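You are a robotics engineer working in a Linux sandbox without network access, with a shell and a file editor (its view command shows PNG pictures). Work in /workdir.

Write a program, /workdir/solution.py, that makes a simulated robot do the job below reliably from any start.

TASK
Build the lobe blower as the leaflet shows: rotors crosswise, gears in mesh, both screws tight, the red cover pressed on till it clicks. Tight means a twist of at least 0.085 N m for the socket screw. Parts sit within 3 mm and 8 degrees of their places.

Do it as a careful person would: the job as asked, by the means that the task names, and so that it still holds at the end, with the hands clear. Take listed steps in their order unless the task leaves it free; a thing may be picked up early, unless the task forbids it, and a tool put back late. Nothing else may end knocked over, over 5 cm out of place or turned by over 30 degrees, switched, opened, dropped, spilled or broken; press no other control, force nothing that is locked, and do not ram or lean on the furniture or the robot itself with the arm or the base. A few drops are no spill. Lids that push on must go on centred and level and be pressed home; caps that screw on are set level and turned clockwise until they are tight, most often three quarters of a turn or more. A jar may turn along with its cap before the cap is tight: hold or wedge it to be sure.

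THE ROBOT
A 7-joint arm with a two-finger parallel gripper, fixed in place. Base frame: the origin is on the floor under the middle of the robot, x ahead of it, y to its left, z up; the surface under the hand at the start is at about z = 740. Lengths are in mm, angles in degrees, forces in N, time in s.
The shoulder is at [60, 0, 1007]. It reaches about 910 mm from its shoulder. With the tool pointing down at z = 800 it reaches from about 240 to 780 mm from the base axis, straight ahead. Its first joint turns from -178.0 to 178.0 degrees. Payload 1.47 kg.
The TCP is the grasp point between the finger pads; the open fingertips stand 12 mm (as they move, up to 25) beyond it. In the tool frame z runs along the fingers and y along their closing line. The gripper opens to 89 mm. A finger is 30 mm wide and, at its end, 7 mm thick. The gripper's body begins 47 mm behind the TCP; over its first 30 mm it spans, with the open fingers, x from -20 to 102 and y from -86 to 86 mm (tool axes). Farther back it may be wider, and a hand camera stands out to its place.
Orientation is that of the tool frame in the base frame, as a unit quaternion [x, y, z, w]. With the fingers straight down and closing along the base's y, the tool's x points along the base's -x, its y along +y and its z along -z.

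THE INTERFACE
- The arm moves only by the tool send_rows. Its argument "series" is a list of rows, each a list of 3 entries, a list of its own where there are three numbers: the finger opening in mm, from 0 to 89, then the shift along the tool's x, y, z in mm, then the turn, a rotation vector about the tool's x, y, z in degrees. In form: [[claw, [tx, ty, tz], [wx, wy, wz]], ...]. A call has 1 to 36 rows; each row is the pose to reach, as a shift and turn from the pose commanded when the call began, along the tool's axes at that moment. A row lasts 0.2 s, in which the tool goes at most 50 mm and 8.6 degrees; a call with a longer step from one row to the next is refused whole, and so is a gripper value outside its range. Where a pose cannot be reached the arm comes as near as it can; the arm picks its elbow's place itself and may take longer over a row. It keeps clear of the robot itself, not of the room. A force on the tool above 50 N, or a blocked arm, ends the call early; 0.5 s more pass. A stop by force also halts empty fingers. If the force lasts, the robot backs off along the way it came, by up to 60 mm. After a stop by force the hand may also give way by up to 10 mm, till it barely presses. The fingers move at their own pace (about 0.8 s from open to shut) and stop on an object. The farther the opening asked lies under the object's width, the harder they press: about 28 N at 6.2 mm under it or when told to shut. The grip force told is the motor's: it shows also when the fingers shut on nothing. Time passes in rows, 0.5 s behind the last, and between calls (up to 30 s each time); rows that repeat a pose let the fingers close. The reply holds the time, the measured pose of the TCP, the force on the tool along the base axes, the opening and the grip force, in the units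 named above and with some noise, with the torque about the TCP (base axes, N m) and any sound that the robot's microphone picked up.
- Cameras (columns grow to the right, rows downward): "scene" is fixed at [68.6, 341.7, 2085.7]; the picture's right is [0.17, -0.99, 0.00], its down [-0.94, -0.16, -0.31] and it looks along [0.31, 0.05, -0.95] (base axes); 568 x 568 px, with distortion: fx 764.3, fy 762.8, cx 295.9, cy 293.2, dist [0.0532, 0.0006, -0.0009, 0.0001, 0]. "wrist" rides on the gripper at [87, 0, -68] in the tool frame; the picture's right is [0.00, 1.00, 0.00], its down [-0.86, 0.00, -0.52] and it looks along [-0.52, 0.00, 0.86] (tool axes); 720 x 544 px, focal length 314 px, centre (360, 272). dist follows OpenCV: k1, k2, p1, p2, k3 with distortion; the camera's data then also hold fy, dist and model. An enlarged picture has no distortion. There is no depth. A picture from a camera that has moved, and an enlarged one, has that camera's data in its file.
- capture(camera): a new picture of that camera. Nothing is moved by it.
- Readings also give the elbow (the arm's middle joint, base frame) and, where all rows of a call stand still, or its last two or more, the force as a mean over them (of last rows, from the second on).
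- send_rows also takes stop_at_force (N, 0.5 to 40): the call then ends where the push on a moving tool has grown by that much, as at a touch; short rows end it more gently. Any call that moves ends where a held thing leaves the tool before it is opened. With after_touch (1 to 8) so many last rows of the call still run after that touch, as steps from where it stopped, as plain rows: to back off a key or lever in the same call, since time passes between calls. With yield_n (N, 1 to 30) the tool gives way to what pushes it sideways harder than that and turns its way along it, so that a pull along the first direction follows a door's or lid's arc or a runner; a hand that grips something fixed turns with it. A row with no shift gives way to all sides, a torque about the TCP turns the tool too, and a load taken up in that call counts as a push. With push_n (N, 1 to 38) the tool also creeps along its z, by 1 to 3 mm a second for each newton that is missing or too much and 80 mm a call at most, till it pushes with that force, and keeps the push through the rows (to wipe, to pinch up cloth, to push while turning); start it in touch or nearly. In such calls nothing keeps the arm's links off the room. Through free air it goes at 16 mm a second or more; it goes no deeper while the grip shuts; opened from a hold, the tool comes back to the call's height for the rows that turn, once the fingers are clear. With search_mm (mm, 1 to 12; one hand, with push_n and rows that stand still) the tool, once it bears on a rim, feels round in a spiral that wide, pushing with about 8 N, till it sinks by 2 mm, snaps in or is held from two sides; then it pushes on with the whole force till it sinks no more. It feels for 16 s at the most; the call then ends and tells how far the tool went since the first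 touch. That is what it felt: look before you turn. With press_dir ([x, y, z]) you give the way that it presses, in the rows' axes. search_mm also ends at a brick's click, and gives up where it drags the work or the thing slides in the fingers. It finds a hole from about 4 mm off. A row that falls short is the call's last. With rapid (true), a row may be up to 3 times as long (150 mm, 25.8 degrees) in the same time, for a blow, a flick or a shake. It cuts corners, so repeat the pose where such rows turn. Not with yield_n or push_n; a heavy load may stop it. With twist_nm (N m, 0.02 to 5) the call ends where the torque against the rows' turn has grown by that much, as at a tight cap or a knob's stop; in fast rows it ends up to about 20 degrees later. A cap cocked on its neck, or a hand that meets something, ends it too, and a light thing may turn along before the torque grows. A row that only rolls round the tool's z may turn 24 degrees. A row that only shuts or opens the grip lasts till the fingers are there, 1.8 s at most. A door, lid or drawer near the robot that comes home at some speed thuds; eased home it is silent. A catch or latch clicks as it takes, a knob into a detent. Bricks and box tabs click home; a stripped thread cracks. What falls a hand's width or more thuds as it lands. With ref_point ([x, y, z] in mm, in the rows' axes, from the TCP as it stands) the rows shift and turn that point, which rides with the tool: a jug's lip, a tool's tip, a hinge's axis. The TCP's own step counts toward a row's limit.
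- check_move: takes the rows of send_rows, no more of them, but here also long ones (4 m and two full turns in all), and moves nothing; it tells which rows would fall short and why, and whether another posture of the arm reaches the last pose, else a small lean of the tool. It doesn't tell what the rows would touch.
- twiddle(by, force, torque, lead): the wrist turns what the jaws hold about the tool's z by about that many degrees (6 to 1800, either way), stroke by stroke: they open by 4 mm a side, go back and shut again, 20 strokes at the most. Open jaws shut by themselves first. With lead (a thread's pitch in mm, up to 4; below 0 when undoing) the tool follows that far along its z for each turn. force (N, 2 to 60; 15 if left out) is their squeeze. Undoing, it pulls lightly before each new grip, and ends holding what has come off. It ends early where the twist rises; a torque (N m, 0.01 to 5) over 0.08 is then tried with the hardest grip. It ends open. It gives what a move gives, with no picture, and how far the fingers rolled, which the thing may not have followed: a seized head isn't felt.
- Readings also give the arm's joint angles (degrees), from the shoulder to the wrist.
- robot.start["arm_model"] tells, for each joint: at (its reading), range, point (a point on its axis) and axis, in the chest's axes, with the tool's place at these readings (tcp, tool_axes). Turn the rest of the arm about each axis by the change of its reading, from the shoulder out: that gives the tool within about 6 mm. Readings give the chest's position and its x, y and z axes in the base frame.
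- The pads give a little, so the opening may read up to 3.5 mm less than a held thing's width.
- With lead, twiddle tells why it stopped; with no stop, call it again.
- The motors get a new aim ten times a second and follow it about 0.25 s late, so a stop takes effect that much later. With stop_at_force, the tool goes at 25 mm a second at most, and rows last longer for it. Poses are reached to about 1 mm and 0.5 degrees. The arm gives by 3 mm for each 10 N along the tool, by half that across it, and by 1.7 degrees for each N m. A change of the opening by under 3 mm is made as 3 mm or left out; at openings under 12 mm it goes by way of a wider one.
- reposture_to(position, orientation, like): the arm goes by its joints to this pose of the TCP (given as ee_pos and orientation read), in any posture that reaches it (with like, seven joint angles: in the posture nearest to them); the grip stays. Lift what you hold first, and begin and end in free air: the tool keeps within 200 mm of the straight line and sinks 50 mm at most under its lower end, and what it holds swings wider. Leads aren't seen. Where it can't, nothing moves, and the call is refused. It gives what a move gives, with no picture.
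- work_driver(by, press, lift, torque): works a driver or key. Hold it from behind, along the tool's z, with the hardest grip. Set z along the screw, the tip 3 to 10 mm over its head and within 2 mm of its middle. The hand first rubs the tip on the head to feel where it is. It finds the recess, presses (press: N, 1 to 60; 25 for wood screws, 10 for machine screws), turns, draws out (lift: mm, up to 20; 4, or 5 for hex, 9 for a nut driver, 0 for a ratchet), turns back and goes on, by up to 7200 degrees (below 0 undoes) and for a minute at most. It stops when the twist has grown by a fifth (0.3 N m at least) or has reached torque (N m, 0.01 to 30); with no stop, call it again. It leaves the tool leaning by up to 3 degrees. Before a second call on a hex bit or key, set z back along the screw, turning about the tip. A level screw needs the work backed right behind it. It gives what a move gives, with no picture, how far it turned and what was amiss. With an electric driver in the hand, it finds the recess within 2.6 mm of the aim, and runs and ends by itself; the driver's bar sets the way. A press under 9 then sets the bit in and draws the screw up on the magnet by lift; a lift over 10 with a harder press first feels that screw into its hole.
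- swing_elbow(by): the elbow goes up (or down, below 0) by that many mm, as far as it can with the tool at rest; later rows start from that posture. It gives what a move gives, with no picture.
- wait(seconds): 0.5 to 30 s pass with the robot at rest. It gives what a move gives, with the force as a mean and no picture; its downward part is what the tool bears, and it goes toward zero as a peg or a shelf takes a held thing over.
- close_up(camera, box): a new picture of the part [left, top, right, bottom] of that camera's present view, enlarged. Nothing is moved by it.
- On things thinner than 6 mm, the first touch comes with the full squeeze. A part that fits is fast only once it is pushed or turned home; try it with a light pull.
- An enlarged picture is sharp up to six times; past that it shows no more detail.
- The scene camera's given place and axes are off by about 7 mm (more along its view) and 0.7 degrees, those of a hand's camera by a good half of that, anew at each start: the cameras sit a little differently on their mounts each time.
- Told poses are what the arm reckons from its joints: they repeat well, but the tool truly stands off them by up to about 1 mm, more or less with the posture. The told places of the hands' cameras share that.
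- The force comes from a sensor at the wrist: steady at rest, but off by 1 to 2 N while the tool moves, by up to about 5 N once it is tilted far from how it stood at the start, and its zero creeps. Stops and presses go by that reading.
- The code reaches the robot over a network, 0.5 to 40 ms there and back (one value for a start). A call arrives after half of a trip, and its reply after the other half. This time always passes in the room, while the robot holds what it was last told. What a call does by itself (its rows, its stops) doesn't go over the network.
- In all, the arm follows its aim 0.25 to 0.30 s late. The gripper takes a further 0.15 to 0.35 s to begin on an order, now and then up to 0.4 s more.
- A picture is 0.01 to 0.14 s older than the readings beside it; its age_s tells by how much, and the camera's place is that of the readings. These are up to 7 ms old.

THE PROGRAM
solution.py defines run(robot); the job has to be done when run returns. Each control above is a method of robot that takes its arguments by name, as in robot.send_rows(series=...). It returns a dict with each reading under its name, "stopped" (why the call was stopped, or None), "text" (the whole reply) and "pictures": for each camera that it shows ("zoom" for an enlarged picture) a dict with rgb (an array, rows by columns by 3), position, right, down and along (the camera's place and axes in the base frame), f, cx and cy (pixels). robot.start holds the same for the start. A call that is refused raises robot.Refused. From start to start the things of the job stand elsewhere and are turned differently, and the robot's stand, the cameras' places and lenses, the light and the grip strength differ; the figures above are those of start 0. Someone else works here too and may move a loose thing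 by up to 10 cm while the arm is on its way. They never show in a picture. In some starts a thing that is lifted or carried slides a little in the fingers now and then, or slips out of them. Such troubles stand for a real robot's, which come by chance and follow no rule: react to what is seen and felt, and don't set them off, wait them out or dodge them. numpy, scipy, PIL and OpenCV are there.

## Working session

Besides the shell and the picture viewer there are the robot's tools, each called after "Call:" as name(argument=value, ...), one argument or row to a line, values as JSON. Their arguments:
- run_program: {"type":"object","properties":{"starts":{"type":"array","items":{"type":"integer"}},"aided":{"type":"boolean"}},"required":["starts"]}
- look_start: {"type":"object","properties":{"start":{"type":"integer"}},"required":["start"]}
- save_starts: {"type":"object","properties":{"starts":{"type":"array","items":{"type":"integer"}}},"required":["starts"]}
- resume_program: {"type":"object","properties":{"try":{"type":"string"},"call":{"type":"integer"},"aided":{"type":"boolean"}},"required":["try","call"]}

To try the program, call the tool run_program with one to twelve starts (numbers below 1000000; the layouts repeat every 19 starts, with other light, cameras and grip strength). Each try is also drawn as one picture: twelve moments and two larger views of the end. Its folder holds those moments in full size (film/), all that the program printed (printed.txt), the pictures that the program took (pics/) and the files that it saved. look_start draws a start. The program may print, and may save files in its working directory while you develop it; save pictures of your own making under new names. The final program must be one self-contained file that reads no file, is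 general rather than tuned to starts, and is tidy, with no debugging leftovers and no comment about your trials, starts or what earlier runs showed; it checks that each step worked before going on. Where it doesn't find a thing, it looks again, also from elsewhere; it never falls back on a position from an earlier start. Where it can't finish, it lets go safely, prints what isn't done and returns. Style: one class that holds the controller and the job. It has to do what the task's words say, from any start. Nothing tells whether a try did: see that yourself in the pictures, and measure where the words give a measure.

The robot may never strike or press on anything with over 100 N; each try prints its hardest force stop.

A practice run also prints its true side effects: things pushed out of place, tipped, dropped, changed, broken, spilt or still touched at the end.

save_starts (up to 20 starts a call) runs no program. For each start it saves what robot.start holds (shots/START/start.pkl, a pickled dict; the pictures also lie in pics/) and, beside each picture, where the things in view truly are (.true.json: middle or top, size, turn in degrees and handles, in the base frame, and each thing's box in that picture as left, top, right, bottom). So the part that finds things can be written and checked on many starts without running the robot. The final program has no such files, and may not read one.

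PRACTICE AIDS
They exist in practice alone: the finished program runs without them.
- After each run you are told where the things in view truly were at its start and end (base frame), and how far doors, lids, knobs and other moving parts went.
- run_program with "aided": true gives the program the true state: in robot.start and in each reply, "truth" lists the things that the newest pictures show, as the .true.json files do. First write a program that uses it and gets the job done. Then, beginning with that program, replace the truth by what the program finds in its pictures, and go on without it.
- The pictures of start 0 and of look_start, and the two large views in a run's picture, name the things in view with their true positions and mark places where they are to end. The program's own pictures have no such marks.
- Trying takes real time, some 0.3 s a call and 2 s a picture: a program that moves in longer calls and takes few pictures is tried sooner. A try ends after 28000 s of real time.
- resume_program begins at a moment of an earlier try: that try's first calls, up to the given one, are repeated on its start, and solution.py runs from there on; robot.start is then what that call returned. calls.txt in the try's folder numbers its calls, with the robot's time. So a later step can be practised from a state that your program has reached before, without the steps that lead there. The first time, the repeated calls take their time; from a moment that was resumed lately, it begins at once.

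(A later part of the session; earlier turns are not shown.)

```bash
cd /workdir; cat src/e_class.py
```

```text
# ---------------------------------------------------------------------------------- the job


class BlowerBuilder:
    """Drives the robot and builds the blower. A step that doesn't work raises RuntimeError."""

    def __init__(self, robot):
        self.robot = robot
        self.eye = EYE
        self.eye_offsets = []
        self.table = 740.0
        self.things = []
        self.base = None
        self.overview = []
        self.held = self.hold = self.grip = self.width = None
        self.opening = 89.0
        self.clicked = False
        self.read(robot.start)
        self.aim = self.tool

    # ---------------------------------------------------------------------------- moving

    def read(self, reply):
        self.reply = reply
        self.tool = frame(reply["ee_pos"], Rotation.from_quat(reply["orientation"]).as_rotvec(degrees=True))
        self.wrench = np.r_[reply["wrist_force"], 1000 * np.array(reply["wrist_torque"])]
        self.clicked |= bool(re.search(r"heard:.*(snap|click)", reply.get("text", "")))
        if self.held:
            self.held.pose = self.tool @ self.grip
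            if reply["opening"] < 0.45 * self.width or "left the tool" in (reply.get("stopped") or ""):
                part, self.held, self.aim = self.held, None, self.tool
                part.pose, part.lost = flat(*part.pose[:2, 3], self.table), True
                raise RuntimeError(f"the {part.kind} slipped out of the fingers")

    def send(self, poses, **options):
        """Runs through tool poses, one a row; tells whether the robot stopped before their end."""
        for first in range(0, len(poses), 36):
            part = poses[first:first + 36]
            steps = [inv(self.aim) @ pose for pose in part]
            rows = [[float(self.opening), step[:3, 3].tolist(), turn_of(step).tolist()] for step in steps]
            self.read(self.robot.send_rows(series=rows, **options))
            self.aim = self.tool if self.reply["stopped"] else part[-1]
            if self.reply["stopped"]:
                return True
        return False

    def straight(self, goal, step=30.0, **options):
        distance, angle = apart(self.aim, goal)
        count = int(max(distance / step, angle / 8)) + 1
        return self.send([between(self.aim, goal, k / count) for k in range(1, count + 1)] + [goal], **options)

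    def rest(self):
        """Stands still for a moment and tells the load on the tool."""
        self.send([self.aim] * 2)
        return self.wrench

    def working_point(self):
        """The foot of what is held, or else the fingertips, in tool axes."""
        return self.grip[:3, 3] if self.held else fingertip(self.opening) * UP

    def worth_correcting(self, error):
        """An error of the tool's pose, with a tilt too small for the joints put as a shift of the working point."""
        if norm(error[3:]) > np.radians(0.7):
            return error
        return np.r_[error[:3] + np.cross(error[3:], self.tool[:3, :3] @ self.working_point()), 0, 0, 0]

    def settle(self, goal, tolerance=0.4):
        """Corrects what is left between the told pose and the goal."""
        for _ in range(5):
            error = self.worth_correcting(offset_of(self.tool, goal))
            if norm(error[:2]) < tolerance and abs(error[2]) < 2 * tolerance and not error[3:].any():
                break
            self.aim = with_offset(goal, 0.8 * error)
            self.straight(goal)

    def press(self, goal, force, tare, step=2.0):
        """Pushes straight down to goal, or till the push reaches force; tells how far short it stopped.

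        The arm gives sideways and tips under load, so each step aims off by what it is about to give."""
        give, stuck = compliance(goal), 0.0
        push = np.r_[UP, np.cross(goal[:3, :3] @ self.working_point(), UP)]
        slack = self.worth_correcting(offset_of(self.tool, self.aim) - give @ (self.wrench - tare))
        for _ in range(70):
            borne, height = self.wrench - tare, self.tool[2, 3]
            if height - goal[2, 3] < 0.3 or borne[2] > force or norm(borne[:3]) > 46:
                break
            slack += 0.6 * self.worth_correcting(offset_of(self.tool, self.aim) - give @ borne - slack)
            slack[2] = height - self.aim[2, 3] - (give @ push)[2] * borne[2]
            stride = step * (1 + 0.6 * (stuck > 0.8)) if stuck > 0.3 else min(step, height - goal[2, 3] + 0.2)
            target = shifted(goal, (height - (1 - stuck) * stride - goal[2, 3]) * UP)
            wanted = min(borne[2] + stuck * stride / give[2, 2], force + 1.5) * push
            command = with_offset(target, -give @ wanted - slack)
            if self.send([between(self.aim, command, 0.5), command, command]):
                break
            stuck = np.clip(1 - (height - self.tool[2, 3]) / stride, 0, 1)
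        return self.tool[2, 3] - goal[2, 3]

    def ease(self, tare):
        """Takes the load off the tool where it stands."""
        self.straight(with_offset(self.aim, compliance(self.tool) @ (self.wrench - tare) * 0.5), 8)
        self.straight(self.tool, 8)

    def set_opening(self, opening):
        self.opening = float(np.clip(opening, 0, 89))
        self.rest()

    def rise(self):
        """Goes straight up till the hand and its load are clear of the parts."""
        goal = self.above(self.tool, self.load())
        self.aim = self.tool
        self.straight(between(self.tool, goal, min(1, 25 / max(apart(self.tool, goal)[0], 1))), 6)
        self.straight(goal, 20)

    def repose(self, goal):
        """Goes to a pose by the joints, and so into the posture that the plans count on."""
        self.read(self.robot.reposture_to(position=goal[:3, 3].tolist(), like=posture(goal).joints.tolist(),
                                          orientation=Rotation.from_matrix(goal[:3, :3]).as_quat().tolist()))
        self.aim = goal

    def travel(self, goal):
        """Goes to a pose in free air, round all that is known."""
        route = self.route(self.tool, goal, self.load())
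        if route is None:
            raise RuntimeError("there is no free way")
        if self.send(route) or apart(self.tool, goal)[0] > 15:
            raise RuntimeError("the arm was stopped on its way")
        if abs(self.reply["joint angles"][2]) > 10:
            self.read(self.robot.swing_elbow(by=80))
        self.settle(goal, 1.5)

    # -------------------------------------------------------------------------- planning

    def load(self):
        return self.held and (self.held.kind, self.grip)

    def the(self, kind):
        return next(thing for thing in self.things if thing.kind == kind)

    def others(self, *without):
        """The things on the bench whose places are known."""
        return [thing for thing in self.things if not thing.lost and not any(thing is t for t in (self.held, *without))]

    def cloud(self, *without):
        """Points on all that stands on the bench."""
        return np.vstack([np.zeros((1, 3))] + [moved(t.pose, MODELS[t.kind].points) for t in self.others(*without)])

    def lowest(self, tool, opening, load=None):
        """Height over the bench of the lowest point of the hand and its load."""
        carried = moved(tool @ load[1], MODELS[load[0]].points)[:, 2].min() if load else np.inf
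        return min(underside(tool, opening), carried) - self.table

    def above(self, tool, load=None):
        """The pose straight above, from which the hand and its load can travel."""
        tops = [t.pose[2, 3] + MODELS[t.kind].height + 8 - self.table for t in self.others()
                if t.kind != "leaflet" and norm(t.pose[:2, 3] - tool[:2, 3]) < 70]
        return shifted(tool, max(max([CRUISE] + tops) - self.lowest(tool, 20, load), 0) * way_up(tool))

    def room(self, tool, opening, cloud, load=None):
        """Least distance of the arm, the hand and its load from the cloud; negative out of reach."""
        arm = posture(tool)
        if arm is None:
            return -99.0
        least, local = 30.0, moved(inv(tool), cloud)
        near = local[(abs(local - (20, 0, -135)) < (120, 120, 195)).all(1)]
        if len(near):
            least = min(least, gap(near, hand(round(opening))).min())
        if load:
            local, shape = moved(inv(load[1]), local), MODELS[load[0]]
            near = local[norm(local, axis=1) < shape.size + 30]
            if len(near):
                least = min(least, gap(near, shape.solids).min())
        tall = cloud[cloud[:, 2] > min(arm.wrist[2], arm.elbow[2]) - 110]
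        if len(tall):
            link = np.linspace(arm.elbow, arm.wrist, 10)
            least = min(least, norm(tall[:, None] - link, axis=2).min() - 80)
        return least

    def berth(self, kind, pose, grip, opening, cloud):
        """The hand's room when it holds a part at a pose, and on the way straight up from there."""
        tool = pose @ inv(grip)
        top = self.above(tool, (kind, grip))
        if not posture(tool) or not posture(top) or self.lowest(tool, opening - 8) < 0.4:
            return -99.0
        least = self.room(tool, opening, cloud)
        if least < 0:
            return least
        return min(least, *(self.room(between(tool, top, share), opening, cloud) for share in (0.2, 0.5, 1)))

    def best_seat(self, kind, seat, grip, width, cloud, sweep=0, period=None):
        """Of the turns in which a part suits its seat, the handiest one and its worth; negative if none will do.

        With sweep the hand also needs room to turn clockwise that far."""
        best = (-1.0, seat)
        for turn in range(0, 360, period or (15 if sweep else MODELS[kind].period or 15)):
            poses = [flat(*seat[:3, 3], turn - part) @ frame(-seat[:3, 3]) @ seat for part in np.unique(np.linspace(0, sweep, 4))]
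            arms = [posture(pose @ inv(grip)) for pose in poses]
            if not all(arms) or np.ptp([arm.joints[6] for arm in arms]) > 180:
                continue
            strain = max(abs(arm.joints[6]) / 150 + abs(arm.joints[4]) / 40 + 20 / arm.joints[5] for arm in arms)
            if 9 - strain > best[0]:
                room = min(self.berth(kind, pose, grip, width + 6, cloud) for pose in poses)
                if room > 0.4:
                    best = max(best, (min(room, 4) + 5 - strain, poses[0]), key=lambda choice: choice[0])
        return best

    def route(self, start, goal, load=None):
        """Rows that lead from start to goal: straight on if that is free, else higher up and nearer in."""
        cloud, opening = self.cloud(), self.width if load else max(self.opening, self.reply["opening"])
        first, last = polar(start), polar(goal)
        ends = [self.room(pose, opening, cloud, load) for pose in (start, goal)]
        needed = min(14, min(ends) - 1) if min(ends) > -90 else 5
        floor = min(self.lowest(start, opening, load), self.lowest(goal, opening, load), CRUISE) - 8
        for radius, rise in sorted(product((900, 620, 540, 460, 380), (0, 30, 70, 120, 200)),
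                                   key=lambda way: way[1] + 0.3 * (900 - way[0])):
            for keep in (1, 0):
                stations = [first, last]
                for index, end in ((1, first), (-1, last)):
                    if rise or radius < 900:
                        over = end * (1, 1, 1, 1, keep, keep)
                        over[1:3] = min(end[1], radius), max(first[2], last[2]) + rise
                        stations.insert(index, over)
                rows = self.rows_through(stations)
                checks = [between(a, b, share) for a, b in zip(rows, rows[1:]) for share in (0.5, 1)]
                if all(map(posture, checks[3:])) and all(
                        self.lowest(pose, opening, load) > floor and self.room(pose, opening, cloud, load) > needed
                        for pose in checks[3::5] + checks[3:]):
                    return rows[1:]
        return None

    @staticmethod
    def rows_through(stations):
        rows = [from_polar(*stations[0])]
        for start, end in zip(stations, stations[1:]):
            fine = [from_polar(*values) for values in np.linspace(start, end, 9)]
            count = int(8 * max(max(d / 40, a / 8) for d, a in map(apart, fine, fine[1:]))) + 1
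            rows += [from_polar(*values) for values in np.linspace(start, end, count + 1)[1:]] + fine[-1:]
        return rows

    def choose_grasp(self, part, seats, sweep=0):
        """The grasp and opening with which a part can go to its seats, or else be put down in a handier way."""
        cloud, tilt, options = self.cloud(part), tilt_of(part.pose), []
        near = cloud[norm(cloud[:, :2] - part.pose[:2, 3], axis=1) < 400]
        ways = (GRASPS[part.kind] if tilt < 40 else []) + (rescues(part.kind, part.pose, self.table) if tilt > 10 else [])
        for grasp in ways:
            tool = part.pose @ inv(grasp.grip)
            if posture(tool) and tool[2, 2] < -0.45 and abs(tool[2, 1]) < 0.6:
                options.append((grasp.cost + abs(polar(tool)[3] - polar(self.tool)[3]) / 150
                                + abs(posture(tool).joints[6]) / 150 + 4 * part.failed.count(grasp.name), grasp))
        for aim in ("seat", "stand", "lay"):
            best, spots = (np.inf,), [] if aim == "seat" else self.spots(part, aim == "lay")
            for cost, grasp in sorted(options, key=lambda option: option[0]):
                if cost > best[0] - 2 or aim == "seat" and not grasp.fits or (aim == "lay") != (grasp.tilt == 90):
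                    continue
                for extra, enough in ((16, 6), (8, 0.8), (4, 0.8)):
                    opening = min(grasp.width + extra, 89)
                    room = self.berth(part.kind, part.pose, grasp.grip, opening, near)
                    if room > enough or room < -90:
                        break
                cost += 2 * (10 - min(room, 10)) + (extra < 16) + 4 * (extra < 8)
                if room < 0.8 or cost > best[0] - 2:
                    continue
                if aim == "seat":
                    worth = min(self.best_seat(part.kind, seat, grasp.grip, grasp.width, cloud, sweep)[0]
                                for seat in seats)
                else:
                    held = righted(part.kind, grasp.grip, -UP)
                    worth = -1 if self.parking(part, spots, held, grasp.width, grasp.tilt) is None else 7
                if worth > 0 and cost + 9 - worth < best[0]:
                    best = (cost + 9 - worth, grasp, opening)
            if len(best) > 1:
                return best[1:]
        raise RuntimeError(f"there is no way to take the {part.kind}")

    def spots(self, part, lying=False):
        """Free places on the bench within easy reach, the best first.

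        Those for a lying part have room for the hand to come leaning in along their x and take it again."""
        grid = [flat(*from_polar(azimuth, radius, self.table, 0)[:3, 3], azimuth)
                for azimuth in range(-90, 91, 4) for radius in (range(390, 591, 25) if lying else range(340, 641, 25))]
        places, shape = np.array(grid)[:, :3, 3], MODELS[part.kind]
        radius = norm(shape.points - shape.middle, axis=1).max()
        around = np.array([places + (radius + 25) * heading(angle) for angle in range(0, 360, 30)])
        inside = np.sort(likeness(self.overview, self.eye, "bench", around), axis=0)[2] > 0.4
        cloud, distance = self.cloud(part), norm((places - part.pose[:3, 3])[:, :2], axis=1)
        space = cKDTree(cloud[:, :2]).query(places[:, :2])[0] - radius
        spots = [grid[k] for k in np.argsort(distance / 15 - np.minimum(space, 60)) if inside[k] and space[k] > 8]
        if not lying:
            return spots[:12]
        hands = [flat(-radius / 2, 0, 12) @ frame(turn=(0, -35, 0)) @ flat(0, 0, 25, turn) @ FINGERS_DOWN for turn in BOTH_WAYS]
        spots = (spot @ flat(yaw=turn) for spot in spots[:80] for turn in (0, 50, -50))
        return list(islice((spot for spot in spots if any(self.room(spot @ tool, 70, cloud) > 12 for tool in hands)), 20))

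    def parking(self, part, spots, grip, width, tilt):
        """A pose in which a part that is so held can be put down at this tilt, in its rack or at one of the spots."""
        rest, cloud = landing(part.kind, grip, tilt), self.cloud(part)
        if tilt == 90:
            choices = [(spot @ rest, 360) for spot in spots]
        elif part.kind in RACKS:
            choices = [(part.home, period) for period in (360, 180, 15)[2 * (part.kind != "key"):]]
        else:
            choices = [(spot @ rest, 15) for spot in spots]
        for seat, period in choices:
            worth, pose = self.best_seat(part.kind, seat, grip, width, cloud, period=period)
            if worth > 0:
                return pose
        return None
```

```bash
cd /workdir; cat src/f_look.py
```

```text
    # --------------------------------------------------------------------------- looking

    def picture(self, points=None, thing=None):
        """A wrist picture, enlarged to take in these points if any are given."""
        if points is None:
            picture = self.robot.capture(camera="wrist")["pictures"]["wrist"]
        else:
            pixels = project(LENS, self.tool @ self.eye, points)
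            low, high = np.clip(pixels.min(0), 0, LENS.size), np.clip(pixels.max(0), 0, LENS.size)
            half = LENS.size * np.clip(((high - low) / LENS.size).max(), 1 / 6, 1) / 2
            middle = np.clip((low + high) / 2, half, LENS.size - half)
            box = np.r_[middle - half, middle + half].round().astype(int).tolist()
            picture = self.robot.close_up(camera="wrist", box=box)["pictures"]["zoom"]
        axes = Rotation.from_matrix(np.c_[picture["right"], picture["down"], picture["along"]])
        told = frame(picture["position"], axes.as_rotvec(degrees=True)) @ inv(EYE)
        self.eye_offsets.append(self.tool[:3, 3] - told[:3, 3])
        tool = shifted(told, np.median(self.eye_offsets, axis=0))
        return make_view(picture, tool, self.blockers(tool, thing))

    def blockers(self, tool, thing=None):
        """The posed solids that can stand between the camera and a thing."""
        found = [(tool, hand(round(min(self.reply["opening"] + 1, 89)))[:10])]
        if self.held and self.held is not thing:
            found.append((tool @ self.grip, MODELS[self.held.kind].solids))
        return found + [(other.pose, MODELS[other.kind].solids) for other in self.others(thing)]

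    def close_up(self, thing, margin=8.0):
        box = moved(thing.pose, corners(MODELS[thing.kind].solids).reshape(-1, 3))
        return self.picture(np.vstack([box + margin * heading(angle) for angle in range(0, 360, 45)]), thing)

    def free(self, poses):
        """Those of the tool poses that are well clear of everything and that the arm can get to."""
        cloud = self.cloud()
        return (pose for pose in poses if self.room(pose, self.width if self.held else self.opening, cloud, self.load()) > 10
                and self.route(self.tool, pose, self.load()) is not None)

    def vantages(self, point, height, spins, back=-25):
        """Free tool poses from which the camera sees a point, the nearest first; back makes the view more oblique."""
        azimuth, radius = polar(flat(*point))[:2]
        poses = [from_polar(azimuth, np.clip(radius, 300, 650) - inward, self.table + height, spin) @ flat(back)
                 for inward in (0, 70, 140) for spin in sorted(spins, key=lambda spin: abs(spin - polar(self.tool)[3]))]
        return self.free(pose for pose in poses
                         if (abs(project(LENS, pose @ self.eye, point) - LENS.centre) < 0.85 * LENS.centre).all())

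    def look_round(self, point, height, spins, back, radius=None):
        """Pictures of a point from several sides, enlarged if the radius that matters is given."""
        views, ring = [], radius and np.array([point + radius * heading(angle) for angle in range(0, 360, 45)])
        for spin in spins[::1 if polar(self.tool)[3] < 0 else -1]:
            for pose in islice(self.vantages(point, height, (spin, spin + 20, spin - 20), back), 1):
                self.travel(pose)
                views.append(self.picture(ring))
        return views

    def scan(self, spin=90):
        """Pictures of the whole bench from high up, taken round the robot both ways till the bench ends."""
        views, first = [], np.clip(polar(self.tool)[0], -75, 75)
        for way in (-1, 1):
            for azimuth in np.arange(first + 25 * (way > 0), 101 * way, 25 * way):
                self.travel(from_polar(azimuth, 500, self.table + 340, spin))
                views.append(self.picture())
                ray = [[from_polar(azimuth + 10 * way, radius, self.table, 0)[:3, 3] for radius in range(250, 850, 20)]]
                if likeness(views[-1:], self.eye, "bench", np.array(ray)).mean() < 0.05:
                    break
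        return views

    def sightings(self, views, kind, area=BENCH, count=4):
        """What may be standing things of a kind in the pictures, other than those that are known, best first."""
        others = [thing for thing in self.others() if RACKS.get(thing.kind) != kind]
        if kind in RACKS:
            racks = [thing for thing in others if thing.kind == RACKS[kind]]
            others = [thing for thing in others if thing.kind == kind]
            if kind != "key":
                return [pin for rack in racks for pin in pins(views, self.eye, kind, rack)
                        if all(apart(pin.pose, other.pose)[0] > 15 for other in others)][:count]
        return [thing for thing in candidates(views, self.eye, kind, self.table, area, others, count) if thing.merit > 0.04]

    def take_stock(self, kinds):
        """Notes where the things of these kinds stand; those that don't show count as lost."""
        for kind in kinds:
            self.things = [thing for thing in self.things if thing.kind != kind]
            found = self.sightings(self.overview, kind, count=STOCK[kind] + 3)
            for index in range(STOCK[kind]):
                pose = found[index].pose if index < len(found) else flat(*self.tool[:2, 3], self.table)
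                self.things.append(SimpleNamespace(kind=kind, pose=pose, home=pose, lost=index >= len(found),
                                                   seat=None, failed=[]))

    def survey(self):
        """Finds all things on the bench."""
        self.straight(shifted(self.tool, max(self.table + 360 - self.tool[2, 3], 0) * UP))
        self.repose(from_polar(np.clip(polar(self.tool)[0], -75, 75), 500, self.table + 340, 90))
        for spin in (90, -90):
            self.overview += self.scan(spin)
            if self.eye is EYE:
                self.take_stock(["leaflet", "base", "key"])
                self.base = self.the("base")
                self.calibrate()
            self.take_stock([kind for kind in STOCK if kind != "base"])
            if not any(thing.lost for thing in self.things):
                return
        for thing in self.things:
            if thing.lost and thing.kind != "leaflet":
                self.find(thing)
                thing.home = thing.pose

    def calibrate(self):
        """Finds how the camera truly sits on the hand from views of the base with the hand turned and leaned."""
        self.find(self.base, 190)
        middle, views = moved(self.base.pose, (0, 0, 25)), []
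        azimuth = polar(self.base.pose)[0]
        for spin, lean, height, back in ((-150, 0, 130, 0), (-75, 0, 130, 0), (0, 0, 130, 0), (75, 0, 130, 0),
                                         (150, 0, 130, 0), (90, 0, 200, 90), (90, -25, 135, 40), (90, 20, 135, -40),
                                         (-90, 0, 120, 70), (-90, 20, 135, -40)):
            poses = [flat(*middle + (height + rise) * UP - inward * heading(azimuth) - back * heading(azimuth + spin),
                          azimuth + spin) @ FINGERS_DOWN @ frame(turn=(0, lean, 0))
                     for inward, rise in product((0, 40, 80, 120), (0, 30))]
            for pose in islice(self.free(poses), 1):
                self.travel(pose)
                views.append(self.close_up(self.base, 14))
        eye, pose, error = fit_eye(views, self.eye, self.base.pose)
        if len(views) < 5 or error > 0.25:
            raise RuntimeError("the camera couldn't be calibrated")
        self.eye, self.table = eye, pose[2, 3]
        self.base.pose = flat(*pose[:3, 3], yaw_of(pose) + 90 * (1 - out_side(views, eye, pose)))

    def spot(self, thing, reach=8.0):
        """Measures a thing from where the hand is; tells whether it is there."""
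        view, kind, shape = self.close_up(thing, reach + 5), thing.kind, MODELS[thing.kind]
        turn = np.clip(300 / shape.size, 1.5, 4) * (shape.period > 0)
        pose, lean = thing.pose, 1.5 if kind in RACKS or tilt_of(thing.pose) > 2 else 0.02
        for share in (1, 0.3):
            turns = np.arange(0, 180, 3) if kind == "gear" else np.unique(np.arange(-3, 4) * turn * share)
            pose = align([view], self.eye, kind, pose, reach * share, turns, reach * share / 7)[1]
        spread = (2, 2, 0.2 if self.eye is not EYE else 4, lean, lean, turn + 0.01)
        pose, agree = fit([view], self.eye, kind, pose, spread, (1.5, 0.7), inv(pose) @ flat(*pose[:3, 3]))
        if agree < 0.55:
            return False
        if thing is self.base:
            self.move_base(pose)
        thing.pose, thing.lost = pose, False
        return True

    def move_base(self, pose):
        """Notes a new pose of the base and of all that is fitted to it."""
        shift = pose @ inv(self.base.pose)
        for thing in self.things:
            if thing is self.base or thing.seat is not None:
                thing.pose = shift @ thing.pose

    def inspect(self, thing, height=150, looks=2):
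        """Goes to look at a thing, from more than one side if need be; tells whether it is there."""
        for spins in islice(((-90, -45, 0, 45, 90), (-135, 135), (0,)), looks):
            for pose in islice(self.vantages(thing.pose[:3, 3], height, spins), 1):
                self.travel(pose)
                if self.spot(thing, 12):
                    return True
        return False

    def find(self, thing, height=150):
        """Makes sure where a thing is: looks at its place, then round that place, then all over the bench."""
        if not self.held:
            self.opening = 89.0
        if not thing.lost and tilt_of(thing.pose) < 20 and self.inspect(thing, height):
            return
        thing.lost, place = True, thing.pose[:3, 3].copy()
        recognise = self.recognise_part if thing.kind in RESTS else self.recognise_fixture
        views = self.look_round(place, 250, (-100, 0, 100), 50)
        if views and recognise(thing, views, [(centre - 200, centre + 200) for centre in place[:2]]):
            return
        for spin in (90, -90):
            if recognise(thing, self.scan(spin), BENCH):
                return
        raise RuntimeError(f"the {thing.kind} is nowhere to be seen")

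    def recognise_fixture(self, thing, views, area):
        """Takes a close look at what may be the base or a rack in the pictures; tells whether it was found."""
        yaw = yaw_of(thing.pose)
        for sighting in self.sightings(views, thing.kind, area)[:2]:
            if thing is self.base:
                self.move_base(sighting.pose @ flat(yaw=180 * (abs(wrap(yaw_of(sighting.pose) - yaw)) > 90)))
            else:
                thing.pose = sighting.pose
            if self.inspect(thing, 190, 1):
                return True
        return False

    def recognise_part(self, part, views, area):
        """Looks from all sides at what may be a lost part, however it lies; tells whether it was found."""
        kind, cloud, ways = part.kind, self.cloud(), []
        alike = [other for other in self.others() if other.kind == kind]
        guesses = strays(views, self.eye, kind, self.table, area, self.others())
        if kind in RACKS:
            guesses += self.sightings(views, kind, area)[:1]
        guesses.sort(key=lambda guess: min(norm((guess.pose - part.pose)[:2, 3]), 250) / 1500 - guess.merit)
        for _ in range(6):
            if not guesses or ways and ways[0].agree > 0.68:
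                break
            place = middle_of(kind, guesses[0].pose)
            here = [guess.pose for guess in guesses if norm(middle_of(kind, guess.pose) - place) < 30]
            guesses = [guess for guess in guesses if norm(middle_of(kind, guess.pose) - place) >= 30]
            radius = norm(MODELS[kind].points - MODELS[kind].middle, axis=1).max() + 20
            close = self.look_round(place, 150, (-135, -45, 45, 135), 25, radius)
            under = cloud[norm(cloud[:, :2] - place[:2], axis=1) < 10, 2]
            if len(close) > 1:
                ways += [way for way in make_out(close, self.eye, kind, here[:3], {self.table, max([self.table, *under])})
                         if not any(overlap(kind, way.pose, other) for other in alike if other.seat is None)]
                ways.sort(key=lambda way: -way.evidence)
        if ways and ways[0].agree > 0.5:
            part.pose, part.lost = ways[0].pose, False
        return not part.lost

    def measure_grip(self):
        """Finds how the held part sits in the fingers now; tells whether it could be made out.

        One picture hardly tells a shift along the line of sight, so the part is taken either to have kept
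        its height in the fingers or to have slid straight up or down in them."""
        kind, view = self.held.kind, self.close_up(self.held, 14)
        start, pads = view.tool @ self.grip, view.tool @ frame(self.hold.pinch)
        pivot = inv(start) @ pads @ frame(turn=(0, np.degrees(np.arctan2(pads[2, 0], pads[2, 2])), 0))
        pose, agree = fit([view], self.eye, kind, start, (0.7, 0.3, 0.05, 0.3, 0.7, 1), (1.5, 0.7), pivot)
        merit = agree - 0.06 * max(abs((moved(pose, point) - moved(start, point)) @ (start @ pivot)[:3, 0])
                                   for point in (pivot[:3, 3], np.zeros(3)))
        slides = np.arange(-10, 10.1, 0.5)[:, None] * UP
        for turns, doubt in (((0,), 0.05), (range(-30, 31, 2) if self.hold.fits else range(-90, 91, 3), 0.15)):
            best = (-1.0,)
            for turn in turns:
                turned = start @ pivot @ frame(turn=(0, turn, 0)) @ inv(pivot)
                scores = match(view, self.eye, kind, turned, slides, 0.8)[0] - 0.003 * (abs(slides[:, 2]) + min(abs(turn), 30))
                best = max(best, (scores.max(), shifted(turned, slides[scores.argmax()])), key=lambda found: found[0])
            slid, better = fit([view], self.eye, kind, best[1], (0.05, 0.3, 2, 0.3, 2 if len(turns) > 1 else 0.15, 1), (1.5, 0.7), pivot)
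            if better - doubt > merit and apart(start, slid)[0] > 2:
                pose, agree, merit = slid, better, better - doubt
            if agree > 0.65:
                break
        if agree > 0.45:
            self.grip = inv(view.tool) @ pose
        return agree > 0.45
```

```bash
cd /workdir; cat src/g_job.py src/h_run.py; cat dev/log.py dev/x9.py dev/build.sh dev/lf.sh dev/lg.sh
```

```text
    # -------------------------------------------------------------------------- handling

    def attempt(self, action, *arguments, tries=7):
        """Does a step, and takes it up again from a safe pose each time that something goes wrong."""
        for count in range(1, tries + 1):
            try:
                if count > 1:
                    self.back_off()
                if count == 4:
                    self.review()
                return action(*arguments)
            except (RuntimeError, self.robot.Refused) as trouble:
                if count == tries:
                    raise
                print(f"Trying again, as {trouble}.")

    def review(self):
        """Looks at all loose things again, as any of them may have been moved."""
        if self.held:
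            self.put_away()
        for thing in self.others():
            if thing.kind in GRASPS and thing.seat is None:
                self.find(thing)

    def back_off(self):
        """Frees the hand and takes it up, with what it holds."""
        self.aim = self.tool
        if not self.held:
            self.set_opening(max(self.opening, self.reply["opening"] + 6))
        self.rise()

    def fetch(self, part, seats, sweep=0):
        """Takes a part so that it can go to all these seats, by way of a handier place if need be."""
        for _ in range(12):
            if self.held:
                if self.held is part and self.hold.fits and all(
                        self.best_seat(part.kind, seat, self.grip, self.width, self.cloud(), sweep)[0] > 0
                        for seat in seats):
                    return
                self.park()
            if part.lost:
                self.find(part)
            planned = part.pose
            grasp, self.opening = self.choose_grasp(part, seats, sweep)
            if tilt_of(part.pose) > 20:
                self.grasp(part, grasp)
                continue
            goal = part.pose @ inv(grasp.grip)
            top = self.above(goal)
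            self.travel(next(self.free([self.above(goal @ flat(z=-apart(goal, top)[0]))]), top))
            if not self.spot(part):
                self.find(part)
            elif all(np.less(apart(planned, part.pose), (3, 5))):
                self.grasp(part, grasp)
        raise RuntimeError(f"the {part.kind} couldn't be taken")

    def grasp(self, part, grasp):
        """Comes down on a part, takes hold of it and lifts it; for a thin one the fingertips first feel for the bench."""
        goal = part.pose @ inv(grasp.grip)
        part.failed.append(grasp.name)
        if apart(part.pose, part.home)[0] < 8 and tilt_of(part.pose) < 5:
            part.home = flat(*part.pose[:3, 3], yaw_of(part.home))
        self.travel(self.above(goal))
        part.lost = tilt_of(part.pose) > 10
        self.descend(shifted(goal, 2 * way_up(goal)))
        self.settle(goal, 0.6)
        if self.lowest(goal, self.opening) < 1.2:
            self.straight(shifted(goal, 2 * UP))
            tare = self.rest()
            self.press(shifted(goal, -2 * UP), 2.5, tare, 0.7)
            self.ease(tare)
            self.settle(shifted(goal, (self.tool[2, 3] + 0.4 - goal[2, 3]) * UP))
        self.set_opening(0)
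        if not -4.5 < self.reply["opening"] - grasp.width < 3:
            raise RuntimeError(f"the fingers missed the {part.kind}")
        self.held, self.hold, self.width, part.lost = part, grasp, grasp.width, False
        self.grip = righted(part.kind, shifted(grasp.grip, (inv(self.tool) @ part.pose - grasp.grip)[:3, 3] * (1, 0, 1)), -UP)
        self.rise()
        self.measure_grip()

    def holding(self, pose, foot):
        """The tool's pose that has the held part over a pose, with its foot at this height over the bench."""
        return shifted(pose, (self.table + foot - pose[2, 3]) * UP) @ inv(self.grip)

    def hover(self, pose, foot):
        """Brings the held part straight down to just over a height; tells the load on the tool there."""
        self.travel(self.above(self.holding(pose, foot + 9), self.load()))
        self.descend(self.holding(pose, foot + 9))
        self.measure_grip()
        self.descend(self.holding(pose, foot + 4))
        self.settle(self.holding(pose, foot + 3))
        return self.rest()

    def descend(self, goal):
        """Goes straight to a pose near the parts, ready to stop at a touch."""
        if self.straight(goal, 5, stop_at_force=6) and apart(self.tool, goal)[0] > 3:
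            raise RuntimeError("the hand met something on its way down")

    def lower(self, pose, gates, feel=6, push=6, twist=0, entry=np.zeros(3)):
        """Puts the held part down at a pose, feeling its way in at each gate; tells how far short it stays."""
        foot = pose[2, 3] - self.table
        tare = self.hover(shifted(pose, entry), [*gates, foot][0])
        for gate, below in zip(gates, [*gates[1:], foot]):
            for nudge in nudges(twist, gate == gates[0]):
                aim = shifted(pose @ nudge, entry * (gate == gates[0]))
                self.straight(self.holding(aim, self.held.pose[2, 3] - self.table))
                if self.press(self.holding(aim, gate - 4.5), feel, tare) < 1:
                    break
                self.straight(shifted(self.tool, 2.5 * UP))
            else:
                raise RuntimeError(f"the {self.held.kind} doesn't go in")
            pose = pose @ (flat(*nudge[:3, 3]) if self.held.kind in ("rotor", "gear") else nudge)
            if gate - below > 10 and push < 15:
                self.straight(self.holding(pose, below + 3), 3, stop_at_force=5)
        short = self.press(self.holding(pose, foot - 1.5), push, tare) - 1.5
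        self.ease(tare)
        return short

    def release(self):
        """Opens the fingers and takes them up and away."""
        part, self.held = self.held, None
        part.failed = []
        self.set_opening(self.width + 6)
        self.rise()

    def park(self):
        """Stands the held part in its rack or on the bench, lets it tip upright there, or else lays it down."""
        part = self.held
        self.measure_grip()
        for tilt in (90,) if self.hold.tilt == 90 else (*TIPPING.get(part.kind, (0,)), 90):
            pose = self.parking(part, self.spots(part, tilt == 90), self.grip, self.width, tilt)
            if pose is not None:
                break
        else:
            raise RuntimeError(f"there is no place to put the {part.kind}")
        gates = (MODELS[RACKS[part.kind]].height,) if part.kind in RACKS and not tilt else ()
        if gates:
            hole = SimpleNamespace(kind=HOLES[part.kind], pose=flat(*pose[:2, 3], self.table + gates[0]))
            self.travel(self.above(pose @ inv(self.grip), self.load()))
            self.spot(hole)
            pose = shifted(pose, (hole.pose - pose)[:3, 3] * (1, 1, 0))
        if self.lower(pose, gates, push=4) > 4:
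            raise RuntimeError(f"the {part.kind} doesn't come down")
        part.pose, part.lost = pose, tilt > 0
        self.release()

    def put_away(self):
        """Parks the held part or, if that fails, sets it down over the nearest free spot."""
        try:
            self.park()
        except (RuntimeError, self.robot.Refused):
            self.back_off()
            if self.held:
                azimuth, radius = polar([*self.spots(self.held), self.tool][0])[:2]
                self.travel(self.above(from_polar(azimuth, radius, self.table, polar(self.tool)[3]), self.load()))
                self.set_down()

    def set_down(self):
        """Lets the held part go on whatever is under it."""
        self.aim = self.tool
        self.straight(shifted(self.tool, -self.lowest(self.tool, self.width, self.load()) * UP), 5, stop_at_force=4)
        self.held.lost = True
        self.release()

    # -------------------------------------------------------------------------- building

    def sight_base(self, tool):
        """Measures the base afresh from beside the pose in which the hand is to work."""
        ahead = heading(yaw_of(tool))
        tool = self.above(shifted(tool, (self.base.pose[:3, 3] - tool[:3, 3]) * (1, 1, 0)), self.load())
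        places = [(-30, 110), (-30, -110), (-100, 0)]
        if not self.held or MODELS[self.held.kind].solids[0, 3] < 20:
            places.insert(0, (-50, 0))
        poses = [shifted(tool, x * ahead + y * np.cross(UP, ahead) + rise * UP) for rise in (8, 25) for x, y in places]
        for pose in islice(self.free(poses), 2):
            self.travel(pose)
            if self.spot(self.base):
                break
        else:
            self.find(self.base, self.tool[2, 3] - self.table + 40)

    def seat_for(self, seat, sweep=0):
        """The pose in which the held part best goes to a seat on the base, after a fresh look at the base."""
        for fresh in (False, True):
            worth, pose = self.best_seat(self.held.kind, self.base.pose @ seat, self.grip, self.width, self.cloud(), sweep)
            if worth < 0:
                raise RuntimeError(f"the {self.held.kind} can't reach its place as it is held")
            if not fresh:
                self.sight_base(pose @ inv(self.grip))
        return pose

    def install(self, step):
        """Puts a part in its place on the base, presses it home and makes sure that it sits there."""
        if step.part is None:
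            step.part = min((thing for thing in self.things if thing.kind == step.kind and thing.seat is None),
                            key=lambda thing: (thing.lost, apart(thing.pose, self.base.pose)[0]))
        part = step.part
        if part.seat is None:
            self.fetch(part, [self.base.pose @ step.drop])
            pose = self.seat_for(step.drop)
            self.clicked = False
            short = self.lower(pose, step.gates, step.feel, step.push, step.twist, step.entry * self.base.pose[:3, 0])
            if short > (4 if step.kind == "screw" else 1.5) and step.tips is None:
                if short > 10 or step.kind == "screw" or self.standing(part, step.seat) > 1.3:
                    raise RuntimeError(f"the {step.kind} doesn't go home")
                short = 0
            if step.kind == "casing":
                self.draw_near()
            part.seat = step.seat
            part.pose = self.base.pose @ shifted(step.drop, max(short, 0) * UP)
            self.release()
        if step.kind in ("bearing", "dowel"):
            return self.press_home(part, step.tips)
        if step.kind == "screw":
            self.run_down(part)
        if self.sits(part):
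            return
        if step.tips is not None:
            self.press_home(part, step.tips)
        if step.tips is None or not self.sits(part):
            raise RuntimeError(f"the {step.kind} doesn't sit in its place")

    def draw_near(self):
        """Slides the base by the casing towards the robot, if the far screw would be out of the key's reach."""
        azimuth, radius = max((polar(self.base.pose @ flat(*hole))[:2] for hole in SCREW_HOLES), key=lambda p: p[1])
        cloud = self.cloud(*(thing for thing in self.things if thing is self.base or thing.seat is not None))
        for way in np.arange(min(radius - 660, 42), 8, -5):
            shift = -way * heading(azimuth)
            if gap(moved(inv(shifted(self.base.pose, shift)), cloud), MODELS["base"].solids).min() > 12:
                start = self.tool
                self.straight(shifted(self.aim, shift), 3, stop_at_force=25)
                self.straight(self.tool)
                self.move_base(shifted(self.base.pose, (self.tool[:3, 3] - start[:3, 3]) * (1, 1, 0)))
                return

    def standing(self, part, seat):
        """How far over a seat on the base a part shows from where the hand is; infinite if it doesn't show."""
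        seat = self.base.pose @ seat
        view = self.close_up(part, 12)
        rises = np.arange(-2, 16, 0.5)
        rise = rises[match(view, self.eye, part.kind, seat, rises[:, None] * UP, 0.5)[0].argmax()]
        pose, agree = max((fit([view], self.eye, part.kind, shifted(seat, start * UP), (0.4, 0.4, 2, 0.3, 0.3, 1), (1.5, 0.7))
                           for start in (rise, 0)), key=lambda found: found[1])
        return pose[2, 3] - seat[2, 3] if agree > 0.45 else np.inf

    def sits(self, part):
        """Whether a part shows in its place; the cover also has to have clicked."""
        if part.kind == "cover" and not self.clicked:
            return False
        rise = self.standing(part, part.seat)
        if rise > 1.3:
            self.sight_base(self.tool)
            rise = min(rise, self.standing(part, part.seat))
        if np.isfinite(rise):
            part.pose = self.base.pose @ shifted(part.seat, rise * (rise > 1.3) * UP)
        return rise < (2.5 if part.kind == "rotor" else 1.3)

    def over(self, part, height, yaw, opening):
        """The upright tool pose with the fingertips on a part's axis, this high over the bench."""
        return flat(*part.pose[:2, 3], self.table + height + fingertip(opening), yaw) @ FINGERS_DOWN

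    def press_home(self, part, opening):
        """Presses a part down with the fingertips till it bears on its seat."""
        top = part.seat[2, 3] + MODELS[part.kind].height
        goal = self.over(part, top, yaw_of(self.tool), opening)
        near = shifted(goal, (max(part.pose[2, 3] - self.table - part.seat[2, 3], 0) + 4) * UP)
        self.opening = opening
        self.travel(self.above(goal))
        self.rest()
        self.straight(near, 5, stop_at_force=5)
        self.settle(self.aim)
        tare = self.rest()
        self.press(shifted(goal, 0.5 * UP), 44, tare, 1.3)
        force = 44 if part.kind == "cover" and not self.clicked else min(self.wrench[2] - tare[2] + 6, 44)
        short = self.press(shifted(goal, -2.5 * UP), force, tare, 1.3) - 2.5
        self.ease(tare)
        part.pose = self.base.pose @ shifted(part.seat, max(short, 0) * UP)
        self.rise()
        if short > 1.5:
            raise RuntimeError(f"the {part.kind} doesn't go home")

    # ---------------------------------------------------------------------------- screws

    def roll(self, pose_at, start, end, **options):
        """Runs through the poses for angles from start to end, which differ by a turn about the tool's z."""
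        angles = np.linspace(start, end, int(abs(end - start) / 22) + 2)
        return self.send([pose_at(angle) for angle in (*angles[1:], end)], **options)

    def run_down(self, screw):
        """Turns a screw in with the fingers till its head is down, opening them only where they clear the boss."""
        side = yaw_of(self.base.pose) + np.degrees(np.arctan2(SCREW_HOLES[1][1], SCREW_HOLES[1][0] - PITCH))
        stroke, start = max(((stroke, side + turn) for stroke in (90, 180, 270) for turn in range(0, 360, 90)
                             if self.can_turn([self.over(screw, 84, side + turn - part, 10) for part in range(0, stroke + 1, 45)])),
                            default=(0, 0))
        if not stroke:
            raise RuntimeError("the screw is out of the fingers' reach")
        self.opening = 16.0
        self.travel(self.above(self.over(screw, 84, start, 10)))
        left, stops = min(screw.pose[2, 3] - self.table - screw.seat[2, 3], 8), 0
        while stops < 2 and left > -2.5:
            height = 73.2 + np.clip(left - 1.8, 0, 4)
            self.straight(self.over(screw, height, start, 10), 4, stop_at_force=8)
            self.settle(self.over(screw, height, start, 10), 0.6)
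            self.set_opening(0)
            if not 6 < self.reply["opening"] < 13:
                raise RuntimeError("the fingers missed the screw")
            stopped = self.roll(lambda angle: self.over(screw, max(height - (start - angle) / 360, 73), angle, 10),
                                start, start - stroke, twist_nm=0.06)
            turned = (start + 5 - yaw_of(self.tool)) % 360 - 5
            left, stops = left - turned / 360, stops + 1 if stopped and turned < 90 else int(stopped)
            self.set_opening(16)
            self.straight(self.over(screw, 84, start - turned, 10))
            self.roll(lambda angle: self.over(screw, 84, angle, 10), start - turned, start)
        screw.pose = self.base.pose @ screw.seat
        self.rise()

    @staticmethod
    def can_turn(poses):
        arms = [posture(pose) for pose in poses]
        return all(arms) and abs(np.diff([arm.joints[6] for arm in arms])).max() < 180

    def tighten(self, key, screw):
        """Sets the key into a screw's head and turns it clockwise till the screw is tight."""
        sockets = [self.base.pose @ shifted(part.seat, 56 * UP) for part in self.things if part.kind == "screw"]
        self.fetch(key, sockets, KEY_SWEEP)
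        seat = self.seat_for(shifted(screw.seat, 56 * UP), KEY_SWEEP)
        for nudge in [np.eye(4)] + nudges(0, False):
            tare = self.hover(seat @ nudge, 77)
            self.press(self.holding(seat @ nudge, 70), 6, tare, 1.5)
            tight = self.stroke()
            self.straight(shifted(self.aim, 10 * UP), 4)
            if tight:
                return self.rise()
        raise RuntimeError("the key doesn't take the screw")

    def stroke(self):
        """Turns the key clockwise through its sweep; tells whether it met a tight screw.

        The sensor's zero wanders as the hand turns, so a twist counts only if it falls off on the way back."""
        free, turned = self.turn_key(0), 0
        while turned < KEY_SWEEP:
            peak, turned = self.turn_key(-4), turned + 4
            if peak - free > TIGHT:
                free, last = peak, np.inf
                while last - free > 15:
                    last, free, turned = free, self.turn_key(4), turned - 4
                    if peak - free > 0.75 * TIGHT:
                        return True
        self.turn_key(4)
        return False

    def turn_key(self, angle):
        """Turns the key about its bit and tells the twist on it."""
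        axis = flat(*self.held.pose[:3, 3])
        goal = axis @ flat(yaw=angle) @ inv(axis) @ self.aim
        self.send([between(self.aim, goal, 0.5)] + [goal] * 3)
        return self.wrench[5] + np.cross(self.tool[:3, 3] - axis[:3, 3], self.wrench[:3])[2]

    def put_back(self, key):
        """Returns the key to its rack."""
        self.fetch(key, [key.home])
        self.park()

    # ------------------------------------------------------------------------------- run

    def build(self):
        """Does the whole job; where it can't, it lets go and prints what is left."""
        lower_works, screws, upper_works = plan()
        tasks = [("find the parts", self.survey, ())]
        tasks += [(f"fit a {step.kind}", self.install, (step,)) for step in lower_works + screws]
        tasks += [("tighten a screw", lambda step: self.tighten(self.the("key"), step.part), (step,)) for step in screws]
        tasks += [("put the key back", lambda: self.put_back(self.the("key")), ())]
        tasks += [(f"fit a {step.kind}", self.install, (step,)) for step in upper_works]
        for index, (_, action, arguments) in enumerate(tasks):
            try:
                self.attempt(action, *arguments)
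            except (RuntimeError, self.robot.Refused) as trouble:
                print(f"Giving up, as {trouble}. Not done: {', '.join(task[0] for task in tasks[index:])}.")
                break
        else:
            print("The blower is built.")
        self.withdraw()

    def withdraw(self):
        """Puts down what is still held and takes the hand clear."""
        for action in (self.back_off, self.put_away, self.set_down):
            try:
                if self.held or action == self.back_off:
                    action()
            except (RuntimeError, self.robot.Refused) as trouble:
                print(f"Letting go another way, as {trouble}.")
        self.straight(shifted(self.tool, 60 * UP))


def run(robot):
    BlowerBuilder(robot).build()


# ---- development only
import time, pickle, traceback, functools
np.set_printoptions(precision=2,suppress=True,linewidth=250)
NAMES={'blower base plate':'base','rotor casing':'casing','head plate':'head plate','sealed bearing':'bearing','dowel pin':'dowel','lobe rotor':'rotor','timing gear':'gear','socket screw':'screw','gear cover':'cover','hex key':'key'}
def xyz(T): return np.r_[T[:3,3],yaw_of(T),tilt_of(T)].round(2)
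CAP=3000
LOG=open('log.txt','w',buffering=1)
class Proxy:
    def __init__(s,r): ME.append(s); s.r=r; s.start=r.start; s.Refused=r.Refused; s.n=0; s.t=r.start.get('t',0); s.truth=[]; s.depth=0; s.pics=0; s.seen={}
    def log(s,*a): print('%5d %6.1f'%(s.n,s.t),'  '*s.depth,*a,file=LOG)
    def __getattr__(s,name):
        def call(**k):
            try: r=getattr(s.r,name)(**k)
            except s.Refused as e: s.log('REFUSED',name,e); raise
            s.n+=1; s.t=r.get('t',s.t)
            if s.t>CAP: raise KeyError('time cap')
            if name in('capture','close_up'):
                s.pics+=1; s.truth=r.get('truth') or []
            h=re.findall(r'heard:[^\n]*',r.get('text',''))
            if h: s.log('HEARD',h)
            if r.get('stopped'): s.log('STOP',name,r['stopped'][:110],'F',r.get('wrist_force'))
            return r
        return call
def traced(name,show=lambda s,a,r:'',enter=None):
    f=getattr(BlowerBuilder,name)
    def g(s,*a,**k):
        R=s.robot; c=time.process_time()
        if enter: R.log('>',name,enter(s,a)); R.depth+=1
        try: r=f(s,*a,**k)
        except Exception as e:
            if enter: R.depth-=1
            if not getattr(e,'told',0): R.log('RAISE',name,repr(e)); e.told=1
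            raise
        if enter: R.depth-=1
        t=show(s,a,r); c=time.process_time()-c
        if t: R.log(name,t,'cpu %.0f'%c if c>3 else '')
        return r
    setattr(BlowerBuilder,name,g)
def truth_of(s,t,pose=None):
    pose=t.pose if pose is None else pose; c=moved(pose,(0,0,MODELS[t.kind].height/2)); L=[x for x in s.robot.truth if NAMES.get(x['name'])==t.kind]
    if not L: return ''
    x=min(L,key=lambda x:norm(x['centre']-c)); p=MODELS[t.kind].period
    return 'TRUE d=%s dyaw=%.1f tilt=%s/%.1f z=%s'%((x['centre']-c).round(1),wrap(x['yaw']-yaw_of(pose),p) if p else 0,x['tilt'],tilt_of(pose),np.array(x['foot_top_z'])-740)
_fit=fit; AG=[]
def fit(*a,**k):
    r=_fit(*a,**k); AG.append(round(float(r[1]),2)); return r
def ag():
    r=AG[-3:]; AG.clear(); return r
def slip(s):
    g=getattr(s,'g0',s.grip); return '%s %s'%((s.grip[:3,3]-g[:3,3]).round(1),turn_of(s.grip@inv(g)).round(1))
_mg=BlowerBuilder.measure_grip
def mg(s): s.g0=s.grip.copy(); return _mg(s)
BlowerBuilder.measure_grip=mg
def dump(s,fn):
    pickle.dump(({k:v for k,v in s.__dict__.items() if k not in('robot','reply','overview')}),open(fn,'wb'))
traced('survey',lambda s,a,r:'\n'+'\n'.join('      %s %s %s'%(t.kind,xyz(t.pose),'LOST'*t.lost) for t in s.things),lambda s,a:'')
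traced('calibrate',lambda s,a,r:'%s %s base %s'%(s.eye[:3,3]-EYE[:3,3],turn_of(s.eye@inv(EYE)),xyz(s.base.pose))+truth_of(s,s.base))
traced('spot',lambda s,a,r:'%s %s pic %d %s %s %s'%(a[0].kind,r,s.robot.pics,ag(),xyz(a[0].pose),truth_of(s,a[0])))
traced('measure_grip',lambda s,a,r:'%s pic %d %s %s op %s %s'%(r,s.robot.pics,ag(),slip(s),s.reply['opening'],truth_of(s,s.held,s.tool@s.grip)))
traced('standing',lambda s,a,r:'%s %s pic %d %s %s'%(a[0].kind,round(r,1),s.robot.pics,ag(),truth_of(s,a[0],s.base.pose@a[1])))
traced('choose_grasp',lambda s,a,r:'%s %s op %s fits %s tilt %s pinch %s r %.0f'%(a[0].kind,r[0].name,r[1],r[0].fits,r[0].tilt,r[0].pinch-fingertip(r[0].width)*UP,polar(a[0].pose)[1]))
traced('press',lambda s,a,r:'z %.1f short %.1f F %s/%.0f op %s'%(moved(s.tool,s.working_point())[2]-s.table,r,(s.wrench-a[2])[:3].round(1),a[1],s.reply['opening']))
traced('turn_key',lambda s,a,r:'%s z %.1f F %s M %.0f'%(a[0],s.held.pose[2,3]-s.table,s.wrench[:3],r))
traced('roll',lambda s,a,r:'yaw %.0f stopped %s op %s'%(yaw_of(s.tool),r,s.reply['opening']) if s.opening==0 else '')
traced('recognise_part',lambda s,a,r:'%s %s %s %s'%(a[0].kind,r,xyz(a[0].pose),truth_of(s,a[0])))
_mo=make_out
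def make_out(views,eye,kind,guesses,floors):
    r=_mo(views,eye,kind,guesses,floors); ME[0].log('make_out',len(views),'pic',ME[0].pics,middle_of(kind,guesses[0]).round(),' '.join('%.0f:%.1f(%.2f)'%(tilt_of(w.pose),w.evidence,w.agree) for w in r[:3])); return r
ME=[]
for n in('find','put_away','park','run_down','press_home','tighten','install','put_back','back_off','draw_near','withdraw','review'):
    traced(n,enter=lambda s,a:getattr(a[0],'kind','') if a else '')
for n in('travel','grasp','fetch','lower','hover','read'): traced(n)
import copy
CTX=open('ctx.pkl','wb')
def keep(name):
    f=getattr(BlowerBuilder,name)
    def g(s,*a,**k):
        st=copy.deepcopy(({k:v for k,v in s.__dict__.items() if k not in('robot','reply','overview')},a,k)); op=s.reply['opening']; n=s.robot.pics; r=None
        try: r=f(s,*a,**k); return r
        finally: pickle.dump(dict(name=name,state=st,opening=op,pic=n+1,last=s.robot.pics,truth=s.robot.truth,result=r,call=s.robot.n,grip=s.grip),CTX); CTX.flush()
    setattr(BlowerBuilder,name,g)
for n in('spot','measure_grip','standing','find'): keep(n)
def run(robot):
    s=BlowerBuilder(Proxy(robot))
    global print
    import builtins; _p=builtins.print
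    def print(*a,**k):
        if k: return _p(*a,**k)
        s.robot.log('PRINT',*a)
        if not a[0].startswith('Trying'): _p(a[0][:110])
    try: s.build()
    except Exception: traceback.print_exc(file=LOG); print('CRASH',traceback.format_exc()[-400:])
    s.robot.log('END cpu',round(time.process_time()),'pics',s.robot.pics); dump(s,'end.pkl')

def run(robot):
    s=BlowerBuilder(Proxy(robot)); R=s.robot; rng=np.random.default_rng(int(abs(robot.start['pictures']['wrist']['rgb'].astype(int).sum())))
    global print
    import builtins; _p=builtins.print
    def print(*a,**k):
        if k: return _p(*a,**k)
        R.log('PRINT',*a)
    try: s.attempt(s.survey)
    except Exception: traceback.print_exc(file=LOG); return
    kinds=list(rng.permutation(['key','rotor','screw','dowel','bearing']))+list(rng.permutation(['gear','cover','head plate','casing']))[:2]; out=[]
    try:
      for kind in kinds:
        if R.t>1500: break
        kind=str(kind); part=min((t for t in s.others() if t.kind==kind),key=lambda t:polar(t.pose)[1]+rng.uniform(0,150)); seats=[part.home if kind=='key' else flat(*from_polar(polar(part.pose)[0],520,800,0)[:3,3])]
        try:
            s.attempt(s.fetch,part,seats)
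            goal=s.above(shifted(s.tool,(s.base.pose[:3,3]-s.tool[:3,3])*(1,1,0)*rng.uniform(.05,.6)),s.load())
            lean=rng.choice([30,55,80]) if kind in('gear','cover','head plate','casing','bearing') else 0
            az,r,z=polar(goal)[:3]
            for _ in range(20):
                a=rng.uniform(0,360); g=from_polar(az,min(r,660),z,polar(goal)[3],*(lean*heading(a)[:2])); g=s.above(g,s.load()); route=s.route(s.tool,g,s.load()) if posture(g) else None
                if route: break
            if not route: route=[s.tool]*3
            s.send(route); s.held=None; s.set_opening(min(s.width+25,89.)); part.pose=flat(*s.tool[:2,3],s.table); part.lost=True; part.failed=[]
        except (RuntimeError,R.Refused) as e: R.log('SKIP',kind,e)
        t=R.t; R.log('DROP',kind,lean)
        try:
            s.back_off(); s.attempt(s.fetch,part,seats); s.attempt(lambda: (s.fetch(part,seats),s.park())); out.append('%s ok %.0f'%(kind,R.t-t))
        except (RuntimeError,R.Refused) as e:
            out.append('%s FAIL %s'%(kind,e)); s.withdraw()
        R.log('RESULT',out[-1])
    except Exception: traceback.print_exc(file=LOG); out.append('CRASH')
    _p('; '.join(out)); R.log('END'); dump(s,'end.pkl')
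#!/bin/bash
cd /workdir; cat src/[a-g]_*.py "${@:-src/h_run.py}" > solution.py; python3 -c "import ast;ast.parse(open('solution.py').read())"
#!/bin/bash
# usage: lf.sh run pattern-from pattern-to [maxlines] [width]
awk "/$2/{f=1} f{print} f&&/$3/{exit}" /workdir/runs/$1/log.txt | grep -v -e '^ *[0-9]* *[0-9.]* *> find' | sed -e 's/stopped in row/row/; s/: the force on the tool changed by as much.*F \[/ guard F [/; s/  */ /g; s/np.float64//g; s/RuntimeError//; s/\[ /[/g; s/ \]/]/g' | head -${4:-40} | cut -c1-${5:-160}
#!/bin/bash
# usage: lg.sh run from to
awk -v a=$2 -v b=$3 '$1>=a && $1<=b' /workdir/runs/$1/log.txt | sed -e 's/stopped in row/row/; s/: the force on the tool changed by as much.*F \[/ guard F [/; s/  */ /g' | cut -c1-${4:-170}
```

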